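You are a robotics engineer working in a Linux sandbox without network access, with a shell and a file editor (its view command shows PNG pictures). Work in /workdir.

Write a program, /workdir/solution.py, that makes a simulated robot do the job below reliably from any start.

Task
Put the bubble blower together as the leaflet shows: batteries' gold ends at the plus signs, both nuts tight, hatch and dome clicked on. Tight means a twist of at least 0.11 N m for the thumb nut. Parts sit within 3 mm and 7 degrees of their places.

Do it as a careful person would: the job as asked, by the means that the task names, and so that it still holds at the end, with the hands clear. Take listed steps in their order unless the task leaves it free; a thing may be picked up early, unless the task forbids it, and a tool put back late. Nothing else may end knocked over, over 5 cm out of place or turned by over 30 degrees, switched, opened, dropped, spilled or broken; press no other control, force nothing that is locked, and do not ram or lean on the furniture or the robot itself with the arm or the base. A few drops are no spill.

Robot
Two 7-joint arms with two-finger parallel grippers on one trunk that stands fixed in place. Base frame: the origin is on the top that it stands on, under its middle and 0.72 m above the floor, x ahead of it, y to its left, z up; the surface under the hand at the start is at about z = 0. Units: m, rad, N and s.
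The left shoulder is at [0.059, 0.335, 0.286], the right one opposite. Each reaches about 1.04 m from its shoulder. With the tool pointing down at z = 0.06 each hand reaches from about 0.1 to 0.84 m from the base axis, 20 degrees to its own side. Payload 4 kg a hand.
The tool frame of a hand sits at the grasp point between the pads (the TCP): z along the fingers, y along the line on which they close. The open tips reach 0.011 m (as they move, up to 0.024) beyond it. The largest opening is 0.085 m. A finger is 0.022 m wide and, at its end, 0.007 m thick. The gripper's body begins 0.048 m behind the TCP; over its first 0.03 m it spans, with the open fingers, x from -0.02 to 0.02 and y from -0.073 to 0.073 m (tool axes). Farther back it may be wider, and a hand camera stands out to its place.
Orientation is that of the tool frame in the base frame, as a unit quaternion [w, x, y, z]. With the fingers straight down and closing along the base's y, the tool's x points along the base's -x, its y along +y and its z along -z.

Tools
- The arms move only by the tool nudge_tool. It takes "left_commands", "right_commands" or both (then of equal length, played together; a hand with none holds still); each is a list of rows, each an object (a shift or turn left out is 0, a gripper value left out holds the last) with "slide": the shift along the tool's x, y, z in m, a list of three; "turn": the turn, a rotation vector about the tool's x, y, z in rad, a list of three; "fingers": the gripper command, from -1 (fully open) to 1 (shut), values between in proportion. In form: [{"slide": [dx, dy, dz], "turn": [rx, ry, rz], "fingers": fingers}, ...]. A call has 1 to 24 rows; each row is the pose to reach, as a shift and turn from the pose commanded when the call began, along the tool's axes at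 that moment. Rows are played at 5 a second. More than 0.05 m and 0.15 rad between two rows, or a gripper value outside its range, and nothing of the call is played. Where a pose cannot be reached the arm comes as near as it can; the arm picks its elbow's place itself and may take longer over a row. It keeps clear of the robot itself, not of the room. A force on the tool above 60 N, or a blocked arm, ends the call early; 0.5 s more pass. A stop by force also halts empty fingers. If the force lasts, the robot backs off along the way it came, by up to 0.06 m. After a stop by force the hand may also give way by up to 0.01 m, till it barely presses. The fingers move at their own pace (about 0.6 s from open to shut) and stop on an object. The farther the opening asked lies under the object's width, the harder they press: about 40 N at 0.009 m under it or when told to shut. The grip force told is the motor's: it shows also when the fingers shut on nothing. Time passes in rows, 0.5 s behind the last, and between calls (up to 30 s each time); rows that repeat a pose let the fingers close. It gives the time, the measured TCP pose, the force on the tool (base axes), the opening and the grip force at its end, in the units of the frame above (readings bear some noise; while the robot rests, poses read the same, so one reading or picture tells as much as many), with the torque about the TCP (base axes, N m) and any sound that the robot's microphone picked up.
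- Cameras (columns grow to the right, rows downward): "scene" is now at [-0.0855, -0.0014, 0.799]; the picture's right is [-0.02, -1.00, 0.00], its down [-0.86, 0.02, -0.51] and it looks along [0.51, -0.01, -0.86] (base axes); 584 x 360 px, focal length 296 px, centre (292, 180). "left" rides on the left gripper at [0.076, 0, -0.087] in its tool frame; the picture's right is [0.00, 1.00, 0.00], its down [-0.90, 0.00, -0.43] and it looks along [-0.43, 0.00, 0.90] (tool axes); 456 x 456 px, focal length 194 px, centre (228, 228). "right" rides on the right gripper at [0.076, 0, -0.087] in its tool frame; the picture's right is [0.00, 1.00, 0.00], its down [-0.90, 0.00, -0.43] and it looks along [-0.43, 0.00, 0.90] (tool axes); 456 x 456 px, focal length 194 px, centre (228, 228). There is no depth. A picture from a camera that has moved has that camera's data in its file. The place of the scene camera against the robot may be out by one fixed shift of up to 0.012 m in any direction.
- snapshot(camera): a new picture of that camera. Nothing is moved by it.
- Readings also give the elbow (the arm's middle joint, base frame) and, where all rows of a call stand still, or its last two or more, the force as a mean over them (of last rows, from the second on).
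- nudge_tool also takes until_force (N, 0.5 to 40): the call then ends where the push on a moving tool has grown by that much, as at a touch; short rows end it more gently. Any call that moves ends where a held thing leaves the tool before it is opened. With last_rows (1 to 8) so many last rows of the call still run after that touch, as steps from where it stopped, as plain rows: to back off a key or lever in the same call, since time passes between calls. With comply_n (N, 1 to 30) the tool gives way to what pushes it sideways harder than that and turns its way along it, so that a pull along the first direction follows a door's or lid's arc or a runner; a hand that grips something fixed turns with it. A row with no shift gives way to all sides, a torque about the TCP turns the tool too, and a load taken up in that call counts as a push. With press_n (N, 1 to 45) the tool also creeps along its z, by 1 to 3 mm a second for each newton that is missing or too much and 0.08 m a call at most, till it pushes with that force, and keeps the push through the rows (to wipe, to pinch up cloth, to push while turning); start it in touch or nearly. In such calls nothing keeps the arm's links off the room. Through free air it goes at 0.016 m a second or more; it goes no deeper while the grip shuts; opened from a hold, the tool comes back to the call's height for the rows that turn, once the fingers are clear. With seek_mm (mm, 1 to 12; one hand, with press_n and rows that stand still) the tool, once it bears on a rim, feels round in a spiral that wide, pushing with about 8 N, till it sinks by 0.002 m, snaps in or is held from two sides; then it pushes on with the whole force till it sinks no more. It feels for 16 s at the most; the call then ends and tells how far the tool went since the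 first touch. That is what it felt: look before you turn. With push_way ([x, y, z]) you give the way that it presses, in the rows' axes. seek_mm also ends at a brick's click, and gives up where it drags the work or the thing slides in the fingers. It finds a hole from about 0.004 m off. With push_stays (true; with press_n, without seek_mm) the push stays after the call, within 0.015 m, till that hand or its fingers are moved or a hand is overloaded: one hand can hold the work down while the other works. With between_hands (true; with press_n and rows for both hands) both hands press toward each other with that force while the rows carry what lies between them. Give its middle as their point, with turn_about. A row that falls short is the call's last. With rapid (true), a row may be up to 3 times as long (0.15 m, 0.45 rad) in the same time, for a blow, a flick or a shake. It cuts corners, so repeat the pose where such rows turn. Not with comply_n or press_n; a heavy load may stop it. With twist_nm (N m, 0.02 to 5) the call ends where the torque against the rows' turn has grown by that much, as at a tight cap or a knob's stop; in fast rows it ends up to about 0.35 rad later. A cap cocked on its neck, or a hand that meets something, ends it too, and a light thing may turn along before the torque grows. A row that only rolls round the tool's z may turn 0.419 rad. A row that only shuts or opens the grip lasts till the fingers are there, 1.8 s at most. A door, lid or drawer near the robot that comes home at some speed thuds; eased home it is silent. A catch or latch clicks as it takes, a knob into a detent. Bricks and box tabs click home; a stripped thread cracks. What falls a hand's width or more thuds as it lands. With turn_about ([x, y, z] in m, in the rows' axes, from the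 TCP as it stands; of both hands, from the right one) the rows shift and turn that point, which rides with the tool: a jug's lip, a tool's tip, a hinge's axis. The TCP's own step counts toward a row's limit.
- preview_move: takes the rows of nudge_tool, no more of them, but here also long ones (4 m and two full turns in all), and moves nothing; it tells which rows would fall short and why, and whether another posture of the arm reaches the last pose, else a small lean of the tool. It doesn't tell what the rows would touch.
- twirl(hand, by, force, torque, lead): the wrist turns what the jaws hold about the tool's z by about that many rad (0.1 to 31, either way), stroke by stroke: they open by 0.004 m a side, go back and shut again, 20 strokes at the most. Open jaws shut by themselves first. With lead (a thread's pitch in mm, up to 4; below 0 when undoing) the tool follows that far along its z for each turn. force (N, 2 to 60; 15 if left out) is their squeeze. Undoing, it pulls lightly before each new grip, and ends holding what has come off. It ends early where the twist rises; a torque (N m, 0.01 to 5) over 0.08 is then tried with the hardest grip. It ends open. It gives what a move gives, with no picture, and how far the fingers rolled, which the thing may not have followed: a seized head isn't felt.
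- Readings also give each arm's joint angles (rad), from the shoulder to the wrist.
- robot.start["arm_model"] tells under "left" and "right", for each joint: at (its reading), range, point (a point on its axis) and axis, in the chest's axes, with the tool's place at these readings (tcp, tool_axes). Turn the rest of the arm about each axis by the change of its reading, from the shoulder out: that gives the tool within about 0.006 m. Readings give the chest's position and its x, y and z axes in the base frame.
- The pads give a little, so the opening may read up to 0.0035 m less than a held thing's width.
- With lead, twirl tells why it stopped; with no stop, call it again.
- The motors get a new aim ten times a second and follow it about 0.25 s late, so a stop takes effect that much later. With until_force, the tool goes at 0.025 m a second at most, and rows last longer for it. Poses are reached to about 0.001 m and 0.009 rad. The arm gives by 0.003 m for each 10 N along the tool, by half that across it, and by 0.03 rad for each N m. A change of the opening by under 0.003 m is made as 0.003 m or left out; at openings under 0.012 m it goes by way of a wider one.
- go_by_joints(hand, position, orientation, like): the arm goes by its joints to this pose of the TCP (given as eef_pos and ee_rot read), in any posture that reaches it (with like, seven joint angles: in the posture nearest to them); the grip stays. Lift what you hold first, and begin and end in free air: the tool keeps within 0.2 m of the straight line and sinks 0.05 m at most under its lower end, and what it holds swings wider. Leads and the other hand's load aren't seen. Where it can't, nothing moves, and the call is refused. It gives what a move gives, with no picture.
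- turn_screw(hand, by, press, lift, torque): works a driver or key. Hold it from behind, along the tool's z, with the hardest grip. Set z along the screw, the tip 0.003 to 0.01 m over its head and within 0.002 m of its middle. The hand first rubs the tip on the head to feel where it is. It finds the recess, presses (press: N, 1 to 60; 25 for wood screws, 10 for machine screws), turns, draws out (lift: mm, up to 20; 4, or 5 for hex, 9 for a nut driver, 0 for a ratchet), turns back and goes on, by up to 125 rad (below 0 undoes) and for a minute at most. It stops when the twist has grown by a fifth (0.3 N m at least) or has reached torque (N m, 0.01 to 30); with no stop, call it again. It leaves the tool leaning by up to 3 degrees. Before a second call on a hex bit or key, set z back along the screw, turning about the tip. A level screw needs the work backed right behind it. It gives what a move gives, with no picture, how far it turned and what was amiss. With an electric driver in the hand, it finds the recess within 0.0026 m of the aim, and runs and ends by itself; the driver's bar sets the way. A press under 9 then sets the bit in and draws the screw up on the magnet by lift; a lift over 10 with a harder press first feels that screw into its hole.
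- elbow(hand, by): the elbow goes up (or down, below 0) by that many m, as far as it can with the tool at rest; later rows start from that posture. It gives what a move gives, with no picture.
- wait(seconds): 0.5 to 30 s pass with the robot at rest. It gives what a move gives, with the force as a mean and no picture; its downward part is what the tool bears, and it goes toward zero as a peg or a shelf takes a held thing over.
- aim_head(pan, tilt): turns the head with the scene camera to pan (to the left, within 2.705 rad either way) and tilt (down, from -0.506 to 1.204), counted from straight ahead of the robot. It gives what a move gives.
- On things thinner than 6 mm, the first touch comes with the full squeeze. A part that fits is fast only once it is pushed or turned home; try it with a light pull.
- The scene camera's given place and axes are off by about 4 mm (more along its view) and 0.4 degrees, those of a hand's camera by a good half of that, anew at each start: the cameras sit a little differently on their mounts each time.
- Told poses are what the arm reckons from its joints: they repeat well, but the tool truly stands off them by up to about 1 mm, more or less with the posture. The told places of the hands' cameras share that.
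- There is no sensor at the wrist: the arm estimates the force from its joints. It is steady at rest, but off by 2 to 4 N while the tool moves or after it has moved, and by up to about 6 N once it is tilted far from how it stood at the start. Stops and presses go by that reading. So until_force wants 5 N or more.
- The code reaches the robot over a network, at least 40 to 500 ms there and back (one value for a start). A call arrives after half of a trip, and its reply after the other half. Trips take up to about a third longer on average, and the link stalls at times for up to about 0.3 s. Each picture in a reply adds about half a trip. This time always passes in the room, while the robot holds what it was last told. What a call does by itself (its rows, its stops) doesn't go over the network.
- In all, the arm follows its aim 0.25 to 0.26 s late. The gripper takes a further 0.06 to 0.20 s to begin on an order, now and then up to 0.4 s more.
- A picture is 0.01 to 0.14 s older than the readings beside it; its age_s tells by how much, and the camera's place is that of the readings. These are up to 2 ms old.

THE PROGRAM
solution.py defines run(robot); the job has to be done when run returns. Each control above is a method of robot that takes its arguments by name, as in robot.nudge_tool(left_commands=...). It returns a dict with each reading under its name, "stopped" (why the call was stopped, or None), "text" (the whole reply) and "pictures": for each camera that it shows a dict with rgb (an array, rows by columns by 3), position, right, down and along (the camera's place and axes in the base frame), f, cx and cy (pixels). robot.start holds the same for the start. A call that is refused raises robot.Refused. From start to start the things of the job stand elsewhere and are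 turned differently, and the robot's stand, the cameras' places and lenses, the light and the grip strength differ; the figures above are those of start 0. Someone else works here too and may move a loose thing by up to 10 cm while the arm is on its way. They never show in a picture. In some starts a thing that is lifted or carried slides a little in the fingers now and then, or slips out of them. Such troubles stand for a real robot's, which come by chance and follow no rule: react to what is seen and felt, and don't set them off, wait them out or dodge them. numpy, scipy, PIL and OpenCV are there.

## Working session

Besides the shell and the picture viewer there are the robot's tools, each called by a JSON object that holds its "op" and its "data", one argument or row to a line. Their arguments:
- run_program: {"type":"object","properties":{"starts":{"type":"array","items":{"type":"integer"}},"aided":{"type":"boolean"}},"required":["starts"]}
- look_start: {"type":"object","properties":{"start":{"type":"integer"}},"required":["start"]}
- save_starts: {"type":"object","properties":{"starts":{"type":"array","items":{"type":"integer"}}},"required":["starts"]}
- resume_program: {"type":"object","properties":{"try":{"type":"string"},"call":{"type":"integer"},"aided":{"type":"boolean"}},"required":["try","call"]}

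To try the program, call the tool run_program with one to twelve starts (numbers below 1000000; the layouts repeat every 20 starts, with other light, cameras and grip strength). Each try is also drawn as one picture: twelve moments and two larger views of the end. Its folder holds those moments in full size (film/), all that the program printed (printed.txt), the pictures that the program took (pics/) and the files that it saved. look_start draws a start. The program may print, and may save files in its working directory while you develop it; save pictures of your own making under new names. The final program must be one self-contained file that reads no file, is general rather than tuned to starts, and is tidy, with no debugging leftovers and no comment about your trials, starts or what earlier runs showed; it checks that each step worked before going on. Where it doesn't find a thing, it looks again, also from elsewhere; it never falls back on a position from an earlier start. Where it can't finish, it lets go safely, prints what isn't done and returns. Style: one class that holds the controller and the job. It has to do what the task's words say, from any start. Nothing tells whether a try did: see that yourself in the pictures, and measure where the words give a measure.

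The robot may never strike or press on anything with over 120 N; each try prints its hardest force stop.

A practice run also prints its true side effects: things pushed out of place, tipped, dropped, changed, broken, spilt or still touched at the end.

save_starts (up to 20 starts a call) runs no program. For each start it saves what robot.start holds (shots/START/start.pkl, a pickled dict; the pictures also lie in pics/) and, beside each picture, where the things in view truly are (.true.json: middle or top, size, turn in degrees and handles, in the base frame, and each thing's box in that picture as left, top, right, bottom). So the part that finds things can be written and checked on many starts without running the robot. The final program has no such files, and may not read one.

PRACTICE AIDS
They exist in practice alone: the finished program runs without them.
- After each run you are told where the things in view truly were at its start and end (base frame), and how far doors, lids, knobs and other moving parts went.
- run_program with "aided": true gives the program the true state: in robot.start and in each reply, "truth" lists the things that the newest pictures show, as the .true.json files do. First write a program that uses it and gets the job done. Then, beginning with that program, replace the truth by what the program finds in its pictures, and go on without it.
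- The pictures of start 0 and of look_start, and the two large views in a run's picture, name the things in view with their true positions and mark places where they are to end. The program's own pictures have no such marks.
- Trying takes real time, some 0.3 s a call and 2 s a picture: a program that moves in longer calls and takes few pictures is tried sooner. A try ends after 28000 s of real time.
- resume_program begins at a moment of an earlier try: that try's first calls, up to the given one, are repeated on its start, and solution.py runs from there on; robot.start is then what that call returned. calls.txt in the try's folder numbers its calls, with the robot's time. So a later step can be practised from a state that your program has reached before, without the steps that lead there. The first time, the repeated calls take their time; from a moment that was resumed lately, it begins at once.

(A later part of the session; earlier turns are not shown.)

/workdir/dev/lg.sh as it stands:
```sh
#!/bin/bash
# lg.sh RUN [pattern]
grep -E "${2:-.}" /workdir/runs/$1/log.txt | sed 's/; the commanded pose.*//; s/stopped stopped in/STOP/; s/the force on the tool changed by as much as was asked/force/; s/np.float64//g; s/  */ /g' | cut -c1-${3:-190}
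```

```bash
cd /workdir; dev/lg.sh 019_start20 "" 320 | grep -v -E "^(left|right|chest|head)" | head -70
```

```text
[450|299] CHECKPOINT 15 dome
[450|299] == dome ('right', 4.1, True, '[ 590. -161. 32.6] yaw -90.0 tilt 0.0')
[450|299] elbow [-2.47 -0.94 -2.23 1.42 -1.06 1.46 -0.68] True
[454|301] untwist [-2.66 -0.63 -2.51 0.96 -0.73 1.82 -1.15]
[470|304] elbow [-0.06 0.43 0.71 1.23 -0.28 1.58 2.47] True
[478|307] look dome #0 [ 590. -161.8 6.6] yaw 0.0 tilt 0.0 0.6
[481|310] near dome #1 [ 590.1 -161.6 5.7] yaw -0.0 tilt 0.0 0.64
[483|312] held dome #2 [ 590.1 -161.4 5.7] yaw -0.1 tilt 0.0 0.64
[483|312] width 0.0329 0.032 34.5 in hand [ 1.2 -0.1 1.9] yaw 0.1 tilt 0.1
[488|315] load dome #3 [537.1 54.8 76.1] yaw 3.5 tilt 0.2 0.68 0.42
[488|315] body body #3 [576. 86.2 5.7] yaw 63.5 tilt 0.1 0.8 [-1.6 0.5 -0.3] yaw 0.0 tilt 0.0
[489|317] load dome #4 [533.8 83.9 66.1] yaw 3.5 tilt 0.1 0.65 0.11
[489|317] body body #4 [575.9 86.2 5.6] yaw 63.5 tilt 0.1 0.75 [-0. 0. -0.1] yaw -0.0 tilt 0.0
[492|319] insert [0. 0.] [0.2 0.6 3.3] yaw 0.0 tilt 0.3 [-0.9, 0.9, 2.1] tool [ 0.56 0.33 -3.3 ]
[492|319] load dome #5 [533.5 85. 55.6] yaw 3.5 tilt 0.4 0.68 1.0
[495|320] SOUND nudge_tool heard snap
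[495|320] t: 495.4
heard: snap
[495|320] click {'heard': 'snap'} None [533.8 84.1 82.3] yaw -86.3 tilt 0.4 [-5.1, -3.0, 21.0]
[499|323] body body #6 [575.9 86.2 5.6] yaw 63.5 tilt 0.1 0.73 [-0. -0. 0.] yaw 0.0 tilt 0.0
[499|323] seated dome #6 [533.6 84.1 53.4] yaw 3.6 tilt 0.2 0.67 [0.2 0.5 1.1] yaw 0.1 tilt 0.1 [([-21.0, 37.0, 58.0], 155, 0)]
[499|323] CHECKPOINT 16 hatch
[515|330] elbow [ 1.01 0.84 1.05 1.4 -0.74 1.32 -1.5 ] True
[520|333] elbow [ 0.78 0.86 0.21 0.98 -0.16 1.32 -2.17] False
[522|334] no route [0.54 0.227 0.171]
[529|340] == hatch ('right', 2.7, True, '[172. -63. 39.] yaw -122.0 tilt 0.0')
[534|342] look hatch #14 [171.5 -65.1 6.2] yaw -32.1 tilt 0.2 0.83
[537|345] near hatch #15 [171.4 -65. 6.6] yaw -32.1 tilt 0.2 0.79
[539|347] held hatch #16 [171.7 -65.2 6.7] yaw -32.1 tilt 0.2 0.76
[539|347] width 0.0121 0.0116 35.0 in hand [ 0.9 -0.4 -0.2] yaw 0.4 tilt 0.6
[544|350] load hatch #17 [555. 2. 60.4] yaw -115.6 tilt 0.2 0.74 0.79
[544|350] body body #17 [575.7 86.3 5.8] yaw 63.4 tilt 0.1 0.8 [-0. 0.3 0.2] yaw -0.1 tilt 0.0
[546|352] load hatch #18 [580.9 -8.6 45.5] yaw -116.7 tilt 0.3 0.74 0.18
[546|352] body body #18 [575.6 86.3 5.8] yaw 63.5 tilt 0.1 0.77 [-0. 0.1 -0.1] yaw 0.1 tilt 0.0
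[548|353] STOP row 4 (right hand): force
[548|354] insert [0. 0.] [-0.5 0.3 5.5] yaw -0.1 tilt 0.2 [0.4, 0.8, -1.5] tool [ 0.47 -0.55 -5.5 ]
[548|354] load hatch #19 [581.3 -7.8 41.7] yaw -116.4 tilt 0.2 0.75 0.37
[552|355] SOUND nudge_tool heard snap
[552|355] t: 552.2
heard: snap
[552|355] click {'heard': 'snap'} None [580.1 -5.4 70. ] yaw 153.0 tilt 0.1 [-5.6, 0.5, 14.0]
[556|358] body body #20 [575.5 86.3 5.7] yaw 63.6 tilt 0.1 0.78 [-0.1 0.1 -0.1] yaw 0.1 tilt 0.0
[556|358] seated hatch #20 [580.9 -7.8 36.8] yaw -116.9 tilt 0.2 0.81 [-0.2 -0.3 0.8] yaw -0.5 tilt 0.2 [([-81.1, -47.6, 41.0], -180, 0)]
```

```bash
cd /workdir && ls dev && wc -l dev/*.py && cat dev/geo.py dev/shapes.py
```

```text
arm.py
ba0.py
base.py
body.pkl
body2.pkl
body3.pkl
c_cover.py
comp.py
devhooks.py
f_body.py
f_fing.py
f_parts.py
geo.py
job.py
lg.sh
m004.npy
mk.py
off.py
ov.py
pshapes.py
refit.py
see.py
shapefit.py
shapes.py
t0.py
t1.py
util.py
x1.py
x2.py
   135 dev/arm.py
    27 dev/ba0.py
   123 dev/base.py
    12 dev/c_cover.py
    21 dev/comp.py
    83 dev/devhooks.py
    13 dev/f_body.py
    23 dev/f_fing.py
    31 dev/f_parts.py
   141 dev/geo.py
   529 dev/job.py
    17 dev/mk.py
    25 dev/off.py
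    29 dev/ov.py
    79 dev/pshapes.py
    35 dev/refit.py
   244 dev/see.py
    58 dev/shapefit.py
   154 dev/shapes.py
    14 dev/t0.py
    20 dev/t1.py
    32 dev/util.py
    79 dev/x1.py
    85 dev/x2.py
  2009 total
import itertools
import math
from types import SimpleNamespace as Bag

import cv2
import numpy as np
from scipy.spatial import cKDTree
from scipy.spatial.transform import Rotation

MM = 0.001
DEG = math.pi / 180


# ---------------------------------------------------------------- poses (4 x 4 matrices, m)

def shift(x=0.0, y=0.0, z=0.0):
    pose = np.eye(4)
    pose[:3, 3] = x, y, z
    return pose


def spin(x=0.0, y=0.0, z=0.0):
    """The turn by a rotation vector."""
    pose = np.eye(4)
    pose[:3, :3] = cv2.Rodrigues(np.array([x, y, z], float))[0]
    return pose


def frame(axes, position):
    """The pose with these axes (as rows) at this position."""
    pose = shift(*position)
    pose[:3, :3] = Rotation.from_matrix(np.array(axes, float).T).as_matrix()
    return pose


def inverse(pose):
    back = np.eye(4)
    back[:3, :3] = pose[:3, :3].T
    back[:3, 3] = -pose[:3, :3].T @ pose[:3, 3]
    return back


def apply(pose, points):
    return np.asarray(points, float) @ pose[:3, :3].T + pose[:3, 3]


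def turn_of(pose):
    return Rotation.from_matrix(pose[:3, :3]).as_rotvec()


def step_of(pose):
    """A pose as six numbers: its shift and its rotation vector."""
    return np.r_[pose[:3, 3], turn_of(pose)]


def stepped(step):
    return shift(*step[:3]) @ spin(*step[3:])


def yaw_of(pose):
    return math.atan2(pose[1, 0] - pose[0, 1], pose[0, 0] + pose[1, 1])


def tilt_of(pose):
    return math.acos(min(1.0, max(-1.0, pose[2, 2])))


def wrap(angle, period=2 * math.pi):
    return (angle + period / 2) % period - period / 2


def unit(vectors):
    return vectors / (np.linalg.norm(vectors, axis=-1, keepdims=True) + 1e-12)


# ---------------------------------------------------------------- solids (given in mm)

def ring(radius, count=24, x=0.0, y=0.0, phase=0.0):
    angles = phase + np.arange(count) * 2 * math.pi / count
    return np.column_stack([x + radius * np.cos(angles), y + radius * np.sin(angles)])


def rect(width, depth, x=0.0, y=0.0):
    return np.array([[-1, -1], [1, -1], [1, 1], [-1, 1]]) * [width / 2, depth / 2] + [x, y]


def grown(outline, by):
    """A counter-clockwise outline with each of its sides moved outward."""
    outline = np.asarray(outline, float)
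    sides = unit(np.roll(outline, -1, 0) - outline)
    after = np.column_stack([sides[:, 1], -sides[:, 0]])
    before = np.roll(after, 1, 0)
    return outline + by * (after + before) / (1 + (after * before).sum(1))[:, None]


def sweep(outline, profile, paint, capped=True, place=None):
    """The solid made by running a profile of (outward offset, height) round an outline."""
    count = len(outline)
    corners = np.vstack([np.column_stack([grown(outline, by), np.full(count, z)]) for by, z in profile])
    faces = [[k + i, k + (i + 1) % count, k + count + (i + 1) % count, k + count + i]
             for k in range(0, len(corners) - count, count) for i in range(count)]
    if capped:
        faces += [list(range(count))[::-1], list(range(len(corners) - count, len(corners)))]
    return corners if place is None else apply(place, corners), faces, paint


def prism(outline, low, high, paint, place=None):
    return sweep(outline, [(0, low), (0, high)], paint, place=place)


def patch(outline, height, paint, place=None):
    """A flat mark that lies on a face."""
    corners = np.column_stack([outline, np.full(len(outline), height + 0.05)])
    return corners if place is None else apply(place, corners), [list(range(len(outline)))], paint


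def build(solids):
    """Joins solids into a mesh (m) with its faces' normals and paints, and its edges."""
    corners, faces, paints, count = [], [], [], 0
    for points, loops, paint in solids:
        corners.append(points * MM)
        faces += [np.array(loop) + count for loop in loops]
        paints += [paint] * len(loops)
        count += len(points)
    corners = np.vstack(corners)
    sides = {}
    for k, face in enumerate(faces):
        for a, b in zip(face, np.roll(face, -1)):
            sides.setdefault((min(a, b), max(a, b)), []).append(k)
    edges = np.array([[a, b, owners[0], owners[-1]] for (a, b), owners in sides.items()])
    normals = unit(np.array([np.cross(corners[f], np.roll(corners[f], -1, 0)).sum(0) for f in faces]))
    bend = (normals[edges[:, 2]] * normals[edges[:, 3]]).sum(1)
    return Bag(corners=corners, faces=faces, normals=normals, paints=np.array(paints, float), edges=edges,
               first=np.array([f[0] for f in faces]), sharp=(bend < 0.8) | (edges[:, 2] == edges[:, 3]))


def edge_cloud(mesh, spacing=2 * MM):
    """Points along all edges of a mesh, at most one in each cell of that size."""
    ends = mesh.corners[mesh.edges[:, :2]]
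    points = np.vstack([np.linspace(a, b, 2 + int(np.linalg.norm(b - a) / spacing)) for a, b in ends])
    return points[np.unique(np.floor(points / spacing), axis=0, return_index=True)[1]]


# ---------------------------------------------------------------- the toy's parts (mm, z up from each one's foot)

BLUE, SKY, WHITE, STEEL, BRASS = (30, 60, 135), (90, 120, 165), (185, 185, 185), (120, 120, 126), (150, 110, 25)
PINK, GREEN, PURPLE, TEAL, RED = (175, 90, 130), (50, 120, 50), (95, 70, 155), (30, 110, 100), (140, 28, 32)
YELLOW, ORANGE, BLACK, SLATE, JADE = (160, 135, 28), (165, 85, 28), (25, 25, 27), (68, 68, 73), (38, 118, 70)
GOLD, SOOT = (125, 88, 14), (38, 38, 41)
OUTLINE = np.array([
    (99, 57.5), (99, 68), (94, 73), (57, 83), (21, 87), (-91, 87), (-107, 83), (-118, 72), (-122, 55), (-120, 31),
    (-111, 7), (-111, -79), (-105, -87), (-60, -87), (-53, -79), (-53, 7), (-46.5, 7),
    (-31.5, 7), (27, 7), (27, -39.5), (33.5, -45), (70.5, -45), (77, -39.5), (77, 7), (95, 15), (99, 21), (99, 32.5)])
STUDS = [(-101, 65), (71, 61)]
PEG = (-21.2, 37)
WINDOW = (-82, -47)
# A battery goes in flat end first and is let go just above its bed, as the fingers do not fit in beside it.
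BATTERY_PATH = [(0.9, 0, 11.5), (0.9, 0, 7), (-1.3, 0, 7), (-1.3, 0, 7), (-1, 0, 4)]


def lying(height):
    return shift(z=height) @ spin(y=math.pi / 2)


def post(radius, low, high, paint, x=0.0, y=0.0, count=16):
    return prism(ring(radius, count, x, y), low, high, paint)


def block(width, depth, low, high, paint, x=0.0, y=0.0):
    return prism(rect(width, depth, x, y), low, high, paint)


def pocket(outline, floor, top):
    return sweep(outline, [(2.6, 3), (2.6, top), (1.5, top), (0, top - 1.2), (0, floor)], SKY, capped=False)


def body_solids():
    inner = grown(OUTLINE, -3)
    solids = [prism(OUTLINE, 0, 3, BLUE), block(21, 22, 0, 3, BLUE, 109.5, 45)]
    solids += [prism(np.vstack([OUTLINE[run], inner[run][::-1]]), 0, 15, BLUE) for run in (slice(17), slice(17, None))]
    solids += [pocket(rect(27, 21, -64, 67), 9, 14), patch(rect(27, 21, -64, 67), 9, SKY),
               pocket(ring(12.8, 12, -96, 28), 3, 11), pocket(rect(13, 21, -64, 27), 3, 12),
               pocket(rect(21, 17, 59, 22), 3, 12), pocket(rect(33, 35, 52, -20), 3, 12)]
    for x, y, radius, foot, top in ((-29, 46.5, 5.6, 14, 27), (-4, 46.5, 5.6, 14, 27), (26, 46.5, 5.6, 14, 27),
                                    (-39, 21, 5, 4, 25)):
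        solids += [post(radius, 3, foot, SKY, x, y),
                   sweep(ring(2, 12, x, y), [(0, foot), (0, top - 2.5), (-1, top)], STEEL)]
    for x, y in STUDS:
        solids += [post(4.5, 3, 31, SKY, x, y), sweep(ring(3.2, 16, x, y), [(0, 31), (0, 44), (-1.5, 46)], WHITE)]
    for x, plus in ((-95, -1), (-69, 1)):
        solids += [block(10, 51, 3, 11, SKY, x, -47), patch(rect(8, 2, x, -47 + 17 * plus), 11, WHITE),
                   patch(rect(2, 8, x, -47 + 17 * plus), 11, WHITE)]
        for end in (-1, 1):
            solids += [block(2.2, 6, 3, 18, SKY, x + side, -47 + 19 * end) for side in (-8.6, 8.6)]
            solids.append(block(9.5, 2.5, 3, 21, BRASS if end == plus else STEEL, x, -47 + 27.1 * end))
    guide = np.array([(87.6, 11), (90.6, 11), (90.6, 18.6), (95.7, 18.6), (95.7, 21.5), (87.6, 21.5)])
    return solids + [prism((guide * [1, side] + [0, 45])[::side], 3, 15, SKY) for side in (-1, 1)]


def cover_solids():
    dots = ((6.1, -69.7, 46.1), (8.1, 45.7, -9.2), (5.1, 60.7, -25.3), (4.1, 41.6, -30.3))
    return [prism(grown(OUTLINE, -0.3), 0, 20.5, BLUE), post(18, 20.5, 31.6, WHITE, *PEG, 32),
            sweep(ring(4.5, 16, *PEG), [(0, 31.6), (0, 38.5), (-1, 39.6)], WHITE),
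            patch(rect(42, 58, *WINDOW), 20.5, SOOT),
            *[patch(ring(radius, 20, x, y), 20.5, WHITE) for radius, x, y in dots],
            *[patch(ring(3.9, 16, x, y), 20.5, BLACK) for x, y in STUDS],
            *[block(3.7, 38, 20.5, 21.2, SKY, x, 44.2) for x in (16.3, 26.3, 36.3)]]


def gear_solids(count, paint, phase=0.0):
    pitch = 1.25 * count
    tooth = np.array([(pitch - 2.8, -1.7), (pitch + 2, -0.6), (pitch + 2, 0.6), (pitch - 2.8, 1.7)])
    teeth = np.vstack([tooth @ spin(z=phase + 2 * math.pi * k / count)[:2, :2].T for k in range(count)])
    return [prism(teeth, 0, 5.8, paint), post(6, 5.8, 17, paint, count=24), patch(ring(2.2, 12), 17, BLACK)]


def part_solids():
    lobes = ring(1, 36) * (12.8 + 0.7 * np.cos(np.arange(36) * math.pi / 3))[:, None]
    blades = [prism(rect(11.3, 1.6, 10.65), 5.8, 16, TEAL, spin(z=k * math.pi / 6)) for k in range(12)]
    arm = np.array([(-5.8, -3), (-5.8, -39.4), (2.2, -46), (5.8, -43.5), (5.8, -3)])
    return {
        "body": body_solids(),
        "cover": cover_solids(),
        "switch": [block(11.9, 19.6, 0, 21.4, PURPLE), block(5.7, 7.5, 21.4, 24.1, BLACK)],
        "speaker": [post(12, 0, 20, SOOT, count=32), patch(ring(9.7, 24), 20.4, SLATE),
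                    patch(ring(4.2, 16), 20.8, WHITE)],
        "motor": [block(22.2, 19.4, 0, 15.2, SLATE, 1.2), block(3, 19.4, 0, 15.2, BLACK, -11.4),
                  prism(ring(1, 8), 12.3, 28, STEEL, lying(7.8)), prism(ring(2.2, 12), 28, 41.5, WHITE, lying(7.8))],
        "nozzle": [block(4, 35.6, 0, 27, ORANGE, 2), patch(ring(8.6, 24), 28, BLACK, lying(13.5)),
                   sweep(ring(12, 32), [(0, 4), (0, 22), (2, 22), (2, 28)], ORANGE, place=lying(13.5))],
        "tank": [block(31.6, 33.5, 0, 20.8, PINK), post(7, 20.8, 26.3, WHITE, count=24)],
        "pump": [block(19.4, 15.7, 0, 21.5, GREEN), *[post(2.1, 21.5, 26.6, WHITE, x, 0, 12) for x in (-5, 5)]],
        "trigger": [post(6.5, 0, 25, WHITE, count=24), patch(ring(2.2, 12), 25, SOOT), prism(arm, 0, 10, WHITE)],
        "fan": gear_solids(16, TEAL) + blades,
        "small gear": gear_solids(8, YELLOW, math.pi / 8),
        "large gear": gear_solids(12, RED),
        "battery": [prism(ring(7, 20), -25, 9.6, JADE, lying(7)), prism(ring(7, 20), 9.6, 23.2, BRASS, lying(7)),
                    prism(ring(2.7, 12), 23.2, 25, STEEL, lying(7))],
        "nut": [prism(lobes, 0, 14.7, YELLOW)],
        "dome": [sweep(ring(16, 32), [(0, 0), (0, 10), (-2, 14), (-7, 16)], GOLD)],
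        "hatch": [block(48, 64, 5, 7, SKY), block(11.6, 31.6, 7, 19.5, SKY)],
    }


def grip(width, yaws, heights, x=0.0, y=0.0):
    """The pads close across the y axis turned by each yaw (degrees), their tips at one of the heights."""
    return Bag(width=width * MM, yaws=np.array(yaws) * DEG, heights=np.array(heights) * MM, x=x * MM, y=y * MM)


def catalogue():
    """Each kind's mesh and grips, how often its look and its seat repeat in a turn, and how deep it goes in."""
    along, across, around = (0, 180), (90, 270), range(0, 360, 30)
    kinds = {
        "body": (1, 1, 0, []),
        "cover": (1, 1, 31, [grip(36, around, [23], *PEG)]),
        "switch": (2, 2, 9, [grip(20, along, [12, 14]), grip(12, across, [12, 14])]),
        "speaker": (0, 12, 8, [grip(24, around, [11, 13.5])]),
        "motor": (1, 1, 5, [grip(20, along, [7.5], 1)]),
        "nozzle": (1, 1, 12, [grip(36, along, [13.5], 5)]),
        "tank": (2, 2, 9, [grip(34, along, [13.5]), grip(32, across, [13.5])]),
        "pump": (2, 2, 9, [grip(16, along, [12, 14]), grip(20, across, [12, 14])]),
        "trigger": (1, 1, 21, [grip(13, around, [12.5, 16])]),
        "fan": (4, 16, 13, [grip(32, range(15, 360, 30), [7.5])]),
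        "small gear": (8, 8, 13, [grip(12, around, [7.5])]),
        "large gear": (12, 12, 13, [grip(12, around, [7.5])]),
        "battery": (1, 1, 10, [grip(14, along, [3.5])]),
        "nut": (6, 12, 11, [grip(26.7, range(0, 360, 60), [4])]),
        "dome": (0, 12, 10, [grip(32, around, [3])]),
        "hatch": (2, 2, 5, [grip(11.6, across, [8.5])]),
    }
    shapes = {}
    for name, solids in part_solids().items():
        mesh = shapes[name] = build(solids)
        mesh.name, (mesh.looks, mesh.seats, depth, mesh.grips) = name, kinds[name]
        mesh.depth = depth * MM
        mesh.path = np.array(BATTERY_PATH if name == "battery" else [(0, 0, depth + 1.5), (0, 0, 0)]) * MM
        mesh.box = np.array([mesh.corners.min(0), mesh.corners.max(0)])
        mesh.middle = mesh.box.mean(0)
        mesh.cloud = edge_cloud(mesh)
    return shapes


def seat(x, y, z, yaw=0):
    return shift(x * MM, y * MM, z * MM) @ spin(z=yaw * DEG)


LEAFLET = [
    ("switch", seat(-64, 27, 3)), ("speaker", seat(-96, 28, 3)), ("motor", seat(-64, 67, 9)),
    ("nozzle", seat(91.2, 45, 3)), ("tank", seat(52, -20, 3)), ("pump", seat(59, 22, 3)),
    ("trigger", seat(-39, 21, 4)),
    ("fan", seat(26, 46.5, 14)), ("small gear", seat(-4, 46.5, 14)), ("large gear", seat(-29, 46.5, 14)),
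    ("battery", seat(-95, -47, 11, -90)), ("battery", seat(-69, -47, 11, 90)),
    ("cover", seat(0, 0, 15)),
    ("nut", seat(*STUDS[0], 35.5)), ("nut", seat(*STUDS[1], 35.5)),
    ("dome", seat(*PEG, 46.6)), ("hatch", seat(*WINDOW, 30.5))]
```

```bash
cd /workdir && cat dev/see.py dev/arm.py
```

```text
# ---------------------------------------------------------------- matching meshes to pictures

OPPONENT = np.array([[1 / 3, 1 / 3, 1 / 3], [0.9, -0.9, 0.0], [0.45, 0.45, -0.9]])


def told_pose(picture):
    return frame([picture["right"], picture["down"], picture["along"]], picture["position"])


def make_view(picture, mount):
    """A white-balanced picture with its camera's told and corrected pose (x right, y down, z along)."""
    rgb = picture["rgb"].astype(np.float32)
    sample = rgb[::4, ::4].reshape(-1, 3) + 1
    grey = sample[(sample.max(1) < 1.3 * sample.min(1)) & (sample.min(1) > 40) & (sample.max(1) < 250)]
    if len(grey) > 200:
        rgb = rgb / np.median(grey / grey.mean(1, keepdims=True), 0).astype(np.float32)
    tones = cv2.GaussianBlur(rgb @ OPPONENT.T.astype(np.float32), (0, 0), 0.6)
    told = told_pose(picture)
    return Bag(rgb=rgb, tones=tones, told=told, camera=told @ mount, f=picture["f"], size=np.array(rgb.shape[1::-1]),
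               centre=np.array([picture["cx"], picture["cy"]]) - 0.5, screens=[])


def to_pixels(view, points):
    """Pixels of points that are given in the camera's frame."""
    return view.centre + view.f * points[..., :2] / np.maximum(points[..., 2:], 1e-4)


def project(view, points):
    return to_pixels(view, apply(inverse(view.camera), points))


def cast(view, pixels, height):
    """Where the rays through pixels meet a level plane."""
    pixels = np.asarray(pixels, float)
    rays = np.concatenate([(pixels - view.centre) / view.f, np.ones(pixels.shape[:-1] + (1,))], -1)
    rays = rays @ view.camera[:3, :3].T
    return view.camera[:3, 3] + rays * ((height - view.camera[2, 3]) / np.minimum(rays[..., 2:], -1e-3))


def look_up(image, pixels):
    pixels = pixels.astype(np.float32)
    return cv2.remap(image, pixels[..., 0], pixels[..., 1], cv2.INTER_LINEAR, borderMode=cv2.BORDER_REPLICATE)


def clipped(polygon, near=0.01):
    """The part of a polygon (camera's frame) that lies in front of the lens."""
    kept = []
    for a, b in zip(polygon, np.roll(polygon, -1, 0)):
        if a[2] >= near:
            kept.append(a)
        if (a[2] >= near) != (b[2] >= near):
            kept.append(a + (b - a) * (near - a[2]) / (b[2] - a[2]))
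    return np.array(kept).reshape(-1, 3)


def render(view, things, zoom=2):
    """Face numbers and inverse depths of (mesh, pose) pairs, in a window round the first of them."""
    to_camera = inverse(view.camera)
    span = to_pixels(view, apply(to_camera @ things[0][1], things[0][0].corners))
    low = np.clip(np.floor(span.min(0)) - 3, 0, view.size - 1)
    size = ((np.clip(np.ceil(span.max(0)) + 4, low + 1, view.size) - low) * zoom).astype(int)
    numbers = np.full(size[::-1], -1, np.int32)
    nearness = np.zeros(size[::-1], np.float32)
    across, down = [((low[k] + np.arange(size[k]) / zoom - view.centre[k]) / view.f).astype(np.float32) for k in (0, 1)]
    count = 0
    for mesh, pose in things:
        seen = to_camera @ pose
        corners, normals = apply(seen, mesh.corners), mesh.normals @ seen[:3, :3].T
        pixels = (to_pixels(view, corners) - low) * zoom
        offsets = (normals * corners[mesh.first]).sum(1)
        behind = corners[:, 2].min() < 0.01
        hidden = not behind and ((pixels.max(0) < 0).any() or (pixels.min(0) > size).any())
        for k in [] if hidden else np.flatnonzero(offsets < -1e-5):
            polygon = pixels[mesh.faces[k]]
            if behind:
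                polygon = (to_pixels(view, clipped(corners[mesh.faces[k]])) - low) * zoom
                if len(polygon) < 3:
                    continue
            polygon = np.round(polygon * 16).astype(np.int32)
            x, y, w, h = cv2.boundingRect(polygon)
            x0, y0, x1, y1 = max(x >> 4, 0), max(y >> 4, 0), min((x + w >> 4) + 2, size[0]), min((y + h >> 4) + 2, size[1])
            if x0 >= x1 or y0 >= y1:
                continue
            mask = cv2.fillPoly(np.zeros((y1 - y0, x1 - x0), np.uint8), [polygon - (x0 * 16, y0 * 16)], 1, shift=4)
            a, b, c = (normals[k] / offsets[k]).tolist()
            plane = np.minimum(a * across[x0:x1] + (b * down[y0:y1, None] + c),
                               1 / max(corners[mesh.faces[k], 2].min(), 0.01))
            front = (mask > 0) & (plane > nearness[y0:y1, x0:x1])
            nearness[y0:y1, x0:x1][front] = plane[front]
            numbers[y0:y1, x0:x1][front] = count + k
        count += len(mesh.faces)
    return Bag(numbers=numbers, nearness=nearness, low=low, zoom=zoom,
               paints=np.vstack([mesh.paints for mesh, _ in things] + [[0, 0, 0]]),
               normals=np.vstack([mesh.normals @ pose[:3, :3].T for mesh, pose in things] + [[0, 0, 0]]))


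def edge_marks(view, mesh, pose, others=(), spacing=2.0):
    """Points on the mesh's visible edges, their directions, and the change of colour expected across them."""
    seen = inverse(view.camera) @ pose
    corners = apply(seen, mesh.corners)
    front = ((mesh.normals @ seen[:3, :3].T) * corners[mesh.first]).sum(1) < 0
    one, two = front[mesh.edges[:, 2]], front[mesh.edges[:, 3]]
    edges = mesh.edges[(one != two) | (one & mesh.sharp)]
    ends = to_pixels(view, corners)[edges[:, :2]]
    lengths = np.minimum(np.linalg.norm(ends[:, 1] - ends[:, 0], axis=1), 600)
    counts = np.where(lengths > 0.8, np.maximum(1, np.round(lengths / spacing)), 0).astype(int)
    which = np.repeat(np.arange(len(edges)), counts)
    share = (np.arange(len(which)) - np.repeat(np.cumsum(counts) - counts, counts) + 0.5) / counts[which]
    ways = mesh.corners[edges[which, 1]] - mesh.corners[edges[which, 0]]
    marks = Bag(points=mesh.corners[edges[which, 0]] + share[:, None] * ways, ways=unit(ways),
                edges=edges[which, :2], share=share)
    local, pixels, normals = place_marks(view, marks, pose)
    drawing = render(view, [(mesh, pose), *others, *view.screens])

    def read(image, offset):
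        spots = np.round((pixels + offset * normals - drawing.low) * drawing.zoom).astype(int)
        return image[np.clip(spots[:, 1], 0, image.shape[0] - 1), np.clip(spots[:, 0], 0, image.shape[1] - 1)]

    numbers = np.array([read(drawing.numbers, offset) for offset in (-0.8, 0.8, -2.0, 2.0)])
    depths = 1 / np.maximum([read(drawing.nearness, offset) for offset in (-0.8, 0.8, -2.0, 2.0)], 1e-3)
    left, right = numbers[:2]
    foreign = numbers >= len(mesh.faces)
    keep = (local[:, 2] > 0.02) & ((pixels > 3) & (pixels < view.size - 4)).all(1)
    keep &= depths[:2].max(0) > local[:, 2] - 0.8 * MM
    keep &= ~(foreign & (depths < local[:, 2] - 5 * MM)).any(0)
    keep &= ((numbers >= 0) & ~foreign)[:2].any(0)
    alike = (drawing.paints[left] == drawing.paints[right]).all(1)
    keep &= ~(alike & ((drawing.normals[left] * drawing.normals[right]).sum(1) > 0.9)
              & (np.abs(depths[0] - depths[1]) < 3 * MM))
    change = (drawing.paints[right] - drawing.paints[left]) @ OPPONENT.T
    change[(left < 0) | (right < 0), 0] = 0
    marks.change = unit(change) * (np.linalg.norm(change, axis=1, keepdims=True) > 25)
    marks.worth = np.where(alike, 0.4, 1.0) * np.minimum(1, lengths[which] / spacing)
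    return Bag(**{name: values[keep] for name, values in vars(marks).items()})


def place_marks(view, marks, pose):
    """The marks in the camera's frame, their pixels, and their edges' normals in the picture."""
    seen = inverse(view.camera) @ pose
    local = apply(seen, marks.points)
    pixels = to_pixels(view, local)
    along = unit(to_pixels(view, local + 1e-4 * marks.ways @ seen[:3, :3].T) - pixels)
    return local, pixels, np.column_stack([along[:, 1], -along[:, 0]])


def edge_profiles(view, marks, pixels, normals, reach):
    """How strong a fitting edge is at half-pixel steps across each mark."""
    offsets = np.arange(-2 * reach - 2, 2 * reach + 3) / 2
    spots = pixels[:, None] + offsets[:, None] * normals[:, None]
    aside = 0.7 * normals[:, None, ::-1] * [1, -1]
    tones = (look_up(view.tones, spots + aside) + look_up(view.tones, spots - aside)) / 2
    slopes = (tones[:, 2:] - tones[:, :-2]) / (tones[:, :, 0].mean(1) + 15)[:, None, None]
    sizes = np.linalg.norm(slopes, axis=2)
    agreement = (slopes * marks.change[:, None]).sum(2) / (sizes + 1e-6)
    return offsets[1:-1], sizes * np.where(marks.change.any(1)[:, None], np.clip(0.4 + 1.5 * agreement, 0, 1), 1)


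def edge_peaks(view, marks, pose, reach):
    """Candidate edges across each mark, and how the marks move with a step of the pose."""
    local, pixels, normals = place_marks(view, marks, pose)
    offsets, strength = edge_profiles(view, marks, pixels, normals, reach)
    before, at, after = strength[:, :-2], strength[:, 1:-1], strength[:, 2:]
    places = offsets[1:-1] + 0.25 * np.clip((after - before) / np.maximum(2 * at - before - after, 1e-6), -1, 1)
    weights = ((at > before) & (at >= after)) * at ** 2 / (at ** 2 + 0.06 ** 2)
    pull = np.column_stack([normals, -(normals * local[:, :2]).sum(1) / local[:, 2]]) * (view.f / local[:, 2:])
    own_pull = pull @ (inverse(view.camera) @ pose)[:3, :3]
    return Bag(places=places, weights=weights, worth=marks.worth, pull=own_pull,
               by_pose=np.hstack([own_pull, np.cross(marks.points, own_pull)]),
               by_camera=-np.hstack([pull, np.cross(local, pull)]))


def soft_match(peaks, moved, blur):
    """Each mark's weighted offset to the edges near it once it has moved, and the trust in that."""
    weights = peaks.weights * np.exp(-0.5 * ((peaks.places - moved[:, None]) / blur) ** 2)
    total = weights.sum(1)
    return (weights * peaks.places).sum(1) / (total + 1e-9), peaks.worth * total / (total + 0.15)


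def solve_step(blocks, stiffness, error, blurs):
    """The step that lays marks on edges. Blocks are (peaks, Jacobian); a prior pulls the error to zero."""
    step = np.zeros(len(error))
    for blur in blurs:
        matrix, vector = stiffness.copy(), -stiffness @ error
        for peaks, jacobian in blocks:
            offsets, trust = soft_match(peaks, jacobian @ step, blur)
            weighted = jacobian.T * (trust / max(blur, 1.5) ** 2)
            matrix += weighted @ jacobian
            vector += weighted @ offsets
        step = np.linalg.solve(matrix, vector)
    return step


COARSE = ((8, (4.0, 3.0, 2.0)), (4, (1.6, 1.1, 0.8)), (2, (0.7, 0.6)))
FINE = COARSE[1:]


def spread(across, up, tilt, yaw):
    """How far a pose may be off: across and up in mm, tilt and yaw in degrees."""
    return np.array([across * MM, across * MM, up * MM, tilt * DEG, tilt * DEG, yaw * DEG])


def share_matched(blocks, step):
    """The share of the marks that lie on an edge after the step."""
    matched = sum(soft_match(peaks, jacobian @ step, 0.6)[1].sum() for peaks, jacobian in blocks)
    return matched / (sum(peaks.worth.sum() for peaks, _ in blocks) + 2)


def fit(views, mesh, guess, sigmas, others=(), rounds=FINE):
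    """The pose near the guess at which the mesh's edges lie on those in the views, and the share that does."""
    pose = guess
    for reach, blurs in rounds:
        found = [(view, edge_marks(view, mesh, pose, others)) for view in views]
        found = [edge_peaks(view, marks, pose, reach) for view, marks in found if len(marks.worth) > 8]
        blocks = [(peaks, peaks.by_pose) for peaks in found]
        step = solve_step(blocks, np.diag(sigmas ** -2), step_of(inverse(guess) @ pose), blurs)
        pose = pose @ stepped(step)
    return pose, share_matched(blocks, step)


def fit_mount(views, mesh, guess, sigmas, others):
    """Like fit, but also finds how the camera sits off its told place. Gives the pose, that offset and the share."""
    pose, mount = guess, np.zeros(6)
    stiffness = np.diag(np.r_[sigmas, spread(2.5, 2.5, 0.3, 0.3)] ** -2)
    for reach, blurs in COARSE[:1] * 2 + FINE:
        blocks = []
        for view in views:
            view.camera = view.told @ stepped(mount)
            marks = edge_marks(view, mesh, pose, others)
            if len(marks.worth) > 8:
                peaks = edge_peaks(view, marks, pose, reach)
                blocks.append((peaks, np.hstack([peaks.by_pose, peaks.by_camera])))
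        step = solve_step(blocks, stiffness, np.r_[step_of(inverse(guess) @ pose), mount], blurs)
        pose, mount = pose @ stepped(step[:6]), mount + step[6:]
    for view in views:
        view.camera = view.told @ stepped(mount)
    return pose, stepped(mount), share_matched(blocks, step)


def apart(view, mesh, one, other):
    """How many pixels the mesh's corners lie apart between two poses."""
    gaps = project(view, apply(one, mesh.corners)) - project(view, apply(other, mesh.corners))
    return math.sqrt((gaps ** 2).sum(1).mean())


# ---------------------------------------------------------------- the arms and their grippers

HANDS = ("left", "right")
DOWN = np.diag([-1.0, 1.0, -1.0, 1.0])
WIDEST = 0.085


def read_arm(model, chest):
    return Bag(rest=np.array(model["at"]), limits=np.array(model["range"]), points=apply(chest, model["point"]),
               axes=unit(np.array(model["axis"]) @ chest[:3, :3].T),
               tool=chest @ frame(model["tool_axes"], model["tcp"]))


def forward(arm, joints):
    """The tool's pose, and a point and the direction of each joint's axis."""
    pose, points, axes = np.eye(4), [], []
    for point, axis, angle in zip(arm.points, arm.axes, joints - arm.rest):
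        points.append(pose[:3, :3] @ point + pose[:3, 3])
        axes.append(pose[:3, :3] @ axis)
        turn = spin(*(axis * angle))
        turn[:3, 3] = point - turn[:3, :3] @ point
        pose = pose @ turn
    return pose @ arm.tool, np.array(points), np.array(axes)


def follow(arm, joints, target, rounds=12):
    """The nearest joint angles that bring the tool to the target, and whether they do."""
    for _ in range(rounds):
        pose, points, axes = forward(arm, joints)
        error = np.r_[target[:3, 3] - pose[:3, 3], 0.3 * cv2.Rodrigues(target[:3, :3] @ pose[:3, :3].T)[0].ravel()]
        if np.linalg.norm(error) < MM:
            return joints, True
        jacobian = np.vstack([np.cross(axes, pose[:3, 3] - points).T, 0.3 * axes.T])
        step = jacobian.T @ np.linalg.solve(jacobian @ jacobian.T + 2e-4 * np.eye(6), error)
        joints = joints + step * min(1, 0.5 / np.abs(step).max())
    return joints, False


def slack(arm, joints):
    """How far the joints are from their limits, and the elbow from being straight (rad)."""
    return min((joints - arm.limits[:, 0]).min(), (arm.limits[:, 1] - joints).min(), joints[3] - 0.2)


def posture(arm, target):
    """The elbow-up joint angles for a pose of the tool, and their slack (below zero if out of reach)."""
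    wrist = apply(target @ inverse(arm.tool), arm.points[5]) - arm.points[1]
    if np.linalg.norm(wrist) > np.linalg.norm(np.diff(arm.points[[1, 3, 5]], axis=0), axis=1).sum():
        return arm.rest, -1.0
    joints = np.array([0, 0.5, 0, 1.6, 0, 1.0, 0])
    joints[0] = math.atan2(wrist[1], wrist[0]) * arm.axes[0, 2]
    pose, _, axes = forward(arm, joints)
    joints[6] = swing_and_roll(pose, target)[1] * np.sign(axes[6] @ pose[:3, 2])
    joints, reached = follow(arm, joints, target)
    joints[6] = wrap(joints[6])
    return joints, slack(arm, joints) if reached else -1.0


def swing_and_roll(start, end):
    """The turn from one pose to another, as a swing of the tool's z and a roll about it."""
    axis = np.cross(start[:3, 2], end[:3, 2])
    swing = unit(axis) * math.atan2(np.linalg.norm(axis), start[:3, 2] @ end[:3, 2])
    return swing, yaw_of(inverse(spin(*swing) @ start) @ end)


def line(start, end, step=0.045, laps=0):
    """Evenly spaced poses from start to end. Laps add whole turns to the roll."""
    swing, roll = swing_and_roll(start, end)
    roll += 2 * math.pi * laps
    way = end[:3, 3] - start[:3, 3]
    count = math.ceil(max(np.linalg.norm(way) / step, math.hypot(np.linalg.norm(swing), roll) / 0.135, 1))
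    poses = []
    for share in np.arange(1, count + 1) / count:
        poses.append(spin(*(share * swing)) @ start @ spin(z=share * roll))
        poses[-1][:3, 3] = start[:3, 3] + share * way
    return poses


def tip_of(width):
    """How far the fingertips reach beyond the TCP at an opening."""
    return math.sqrt(0.0575 ** 2 - (width / 2 - 0.0057) ** 2) - 0.033


def gripper_boxes(width):
    """Boxes (low and high corner, tool's frame) round one half of the hand; the other half mirrors them."""
    half, tip = width / 2 / MM, tip_of(width) / MM
    return MM * np.array([
        [(-11, half, tip - 38), (11, half + 8, tip)], [(-7.5, half, tip - 38), (7.5, half + 13.5, tip - 6)],
        [(-15, half - 1, tip - 60), (15, half + 18, tip - 36)], [(-15, half, -50), (15, half + 36, tip - 42)],
        [(-20, 0, -100), (20, 73, -48)], [(-54, 0, -125), (40, 40, -82)], [(40, 0, -130), (102, 18, -82)],
        [(-46, 0, -172), (88, 52, -125)], [(-48, 0, -360), (48, 48, -172)]])


def box_distance(boxes, points):
    """The least distance from the points to the boxes (0.03 at most), below zero if one lies inside."""
    near = points[((points > boxes[:, 0].min(0) - 0.03) & (points < boxes[:, 1].max(0) + 0.03)).all(1), None]
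    beyond = np.maximum(boxes[:, 0] - near, near - boxes[:, 1])
    return (np.linalg.norm(np.maximum(beyond, 0), axis=2) + np.minimum(beyond.max(2), 0)).min(initial=0.03)


def clearance(tool, width, points):
    local = apply(inverse(tool), points)
    local[:, 1] = np.abs(local[:, 1])
    boxes = gripper_boxes(width)
    return min(box_distance(boxes[:2], local), box_distance(boxes[2:5], local), box_distance(boxes[5:], local))


def lowest(tool, width):
    """The height of the hand's lowest point."""
    boxes = gripper_boxes(width)
    up = tool[2, :3] * [1, -np.sign(tool[2, 1]), 1]
    return tool[2, 3] + (boxes * up).min(1).sum(1).min()


def tube(start, end, radius):
    """Points on a cylinder round a line."""
    length = np.linalg.norm(end - start)
    axes = np.linalg.svd((end - start)[None])[2]
    middles = np.linspace(start, end, 2 + int(length / 0.025))
    return (middles[:, None] + ring(radius, 14) @ axes[1:]).reshape(-1, 3)


def gripper_mesh(width):
    """What the fingers and their links hide from the hand's own camera."""
    half, tip = width / 2 / MM, tip_of(width) / MM
    links = np.array([(half - 0.5, tip - 38), (8, -70), (8, -100), (75, -100), (75, -60), (half + 34, tip - 41),
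                      (half + 14, tip - 37)])
    pad = np.array([(-11, -38), (11, -38), (11, -2), (9, 0), (-9, 0), (-11, -2)]) + [0, tip]
    solids = [block(30, 84, -100, -48, BLACK)]
    for side in (np.eye(4), spin(z=math.pi)):
        solids += [prism(pad, -half - 7.2, -half, SLATE, side @ spin(x=math.pi / 2)),
                   prism(rect(14, 6, 0, half + 10.2), tip - 38, tip - 6, BLACK, side),
                   prism(links, -14, 14, BLACK, side @ frame([(0, 1, 0), (0, 0, 1), (1, 0, 0)], (0, 0, 0)))]
    return build(solids)
```

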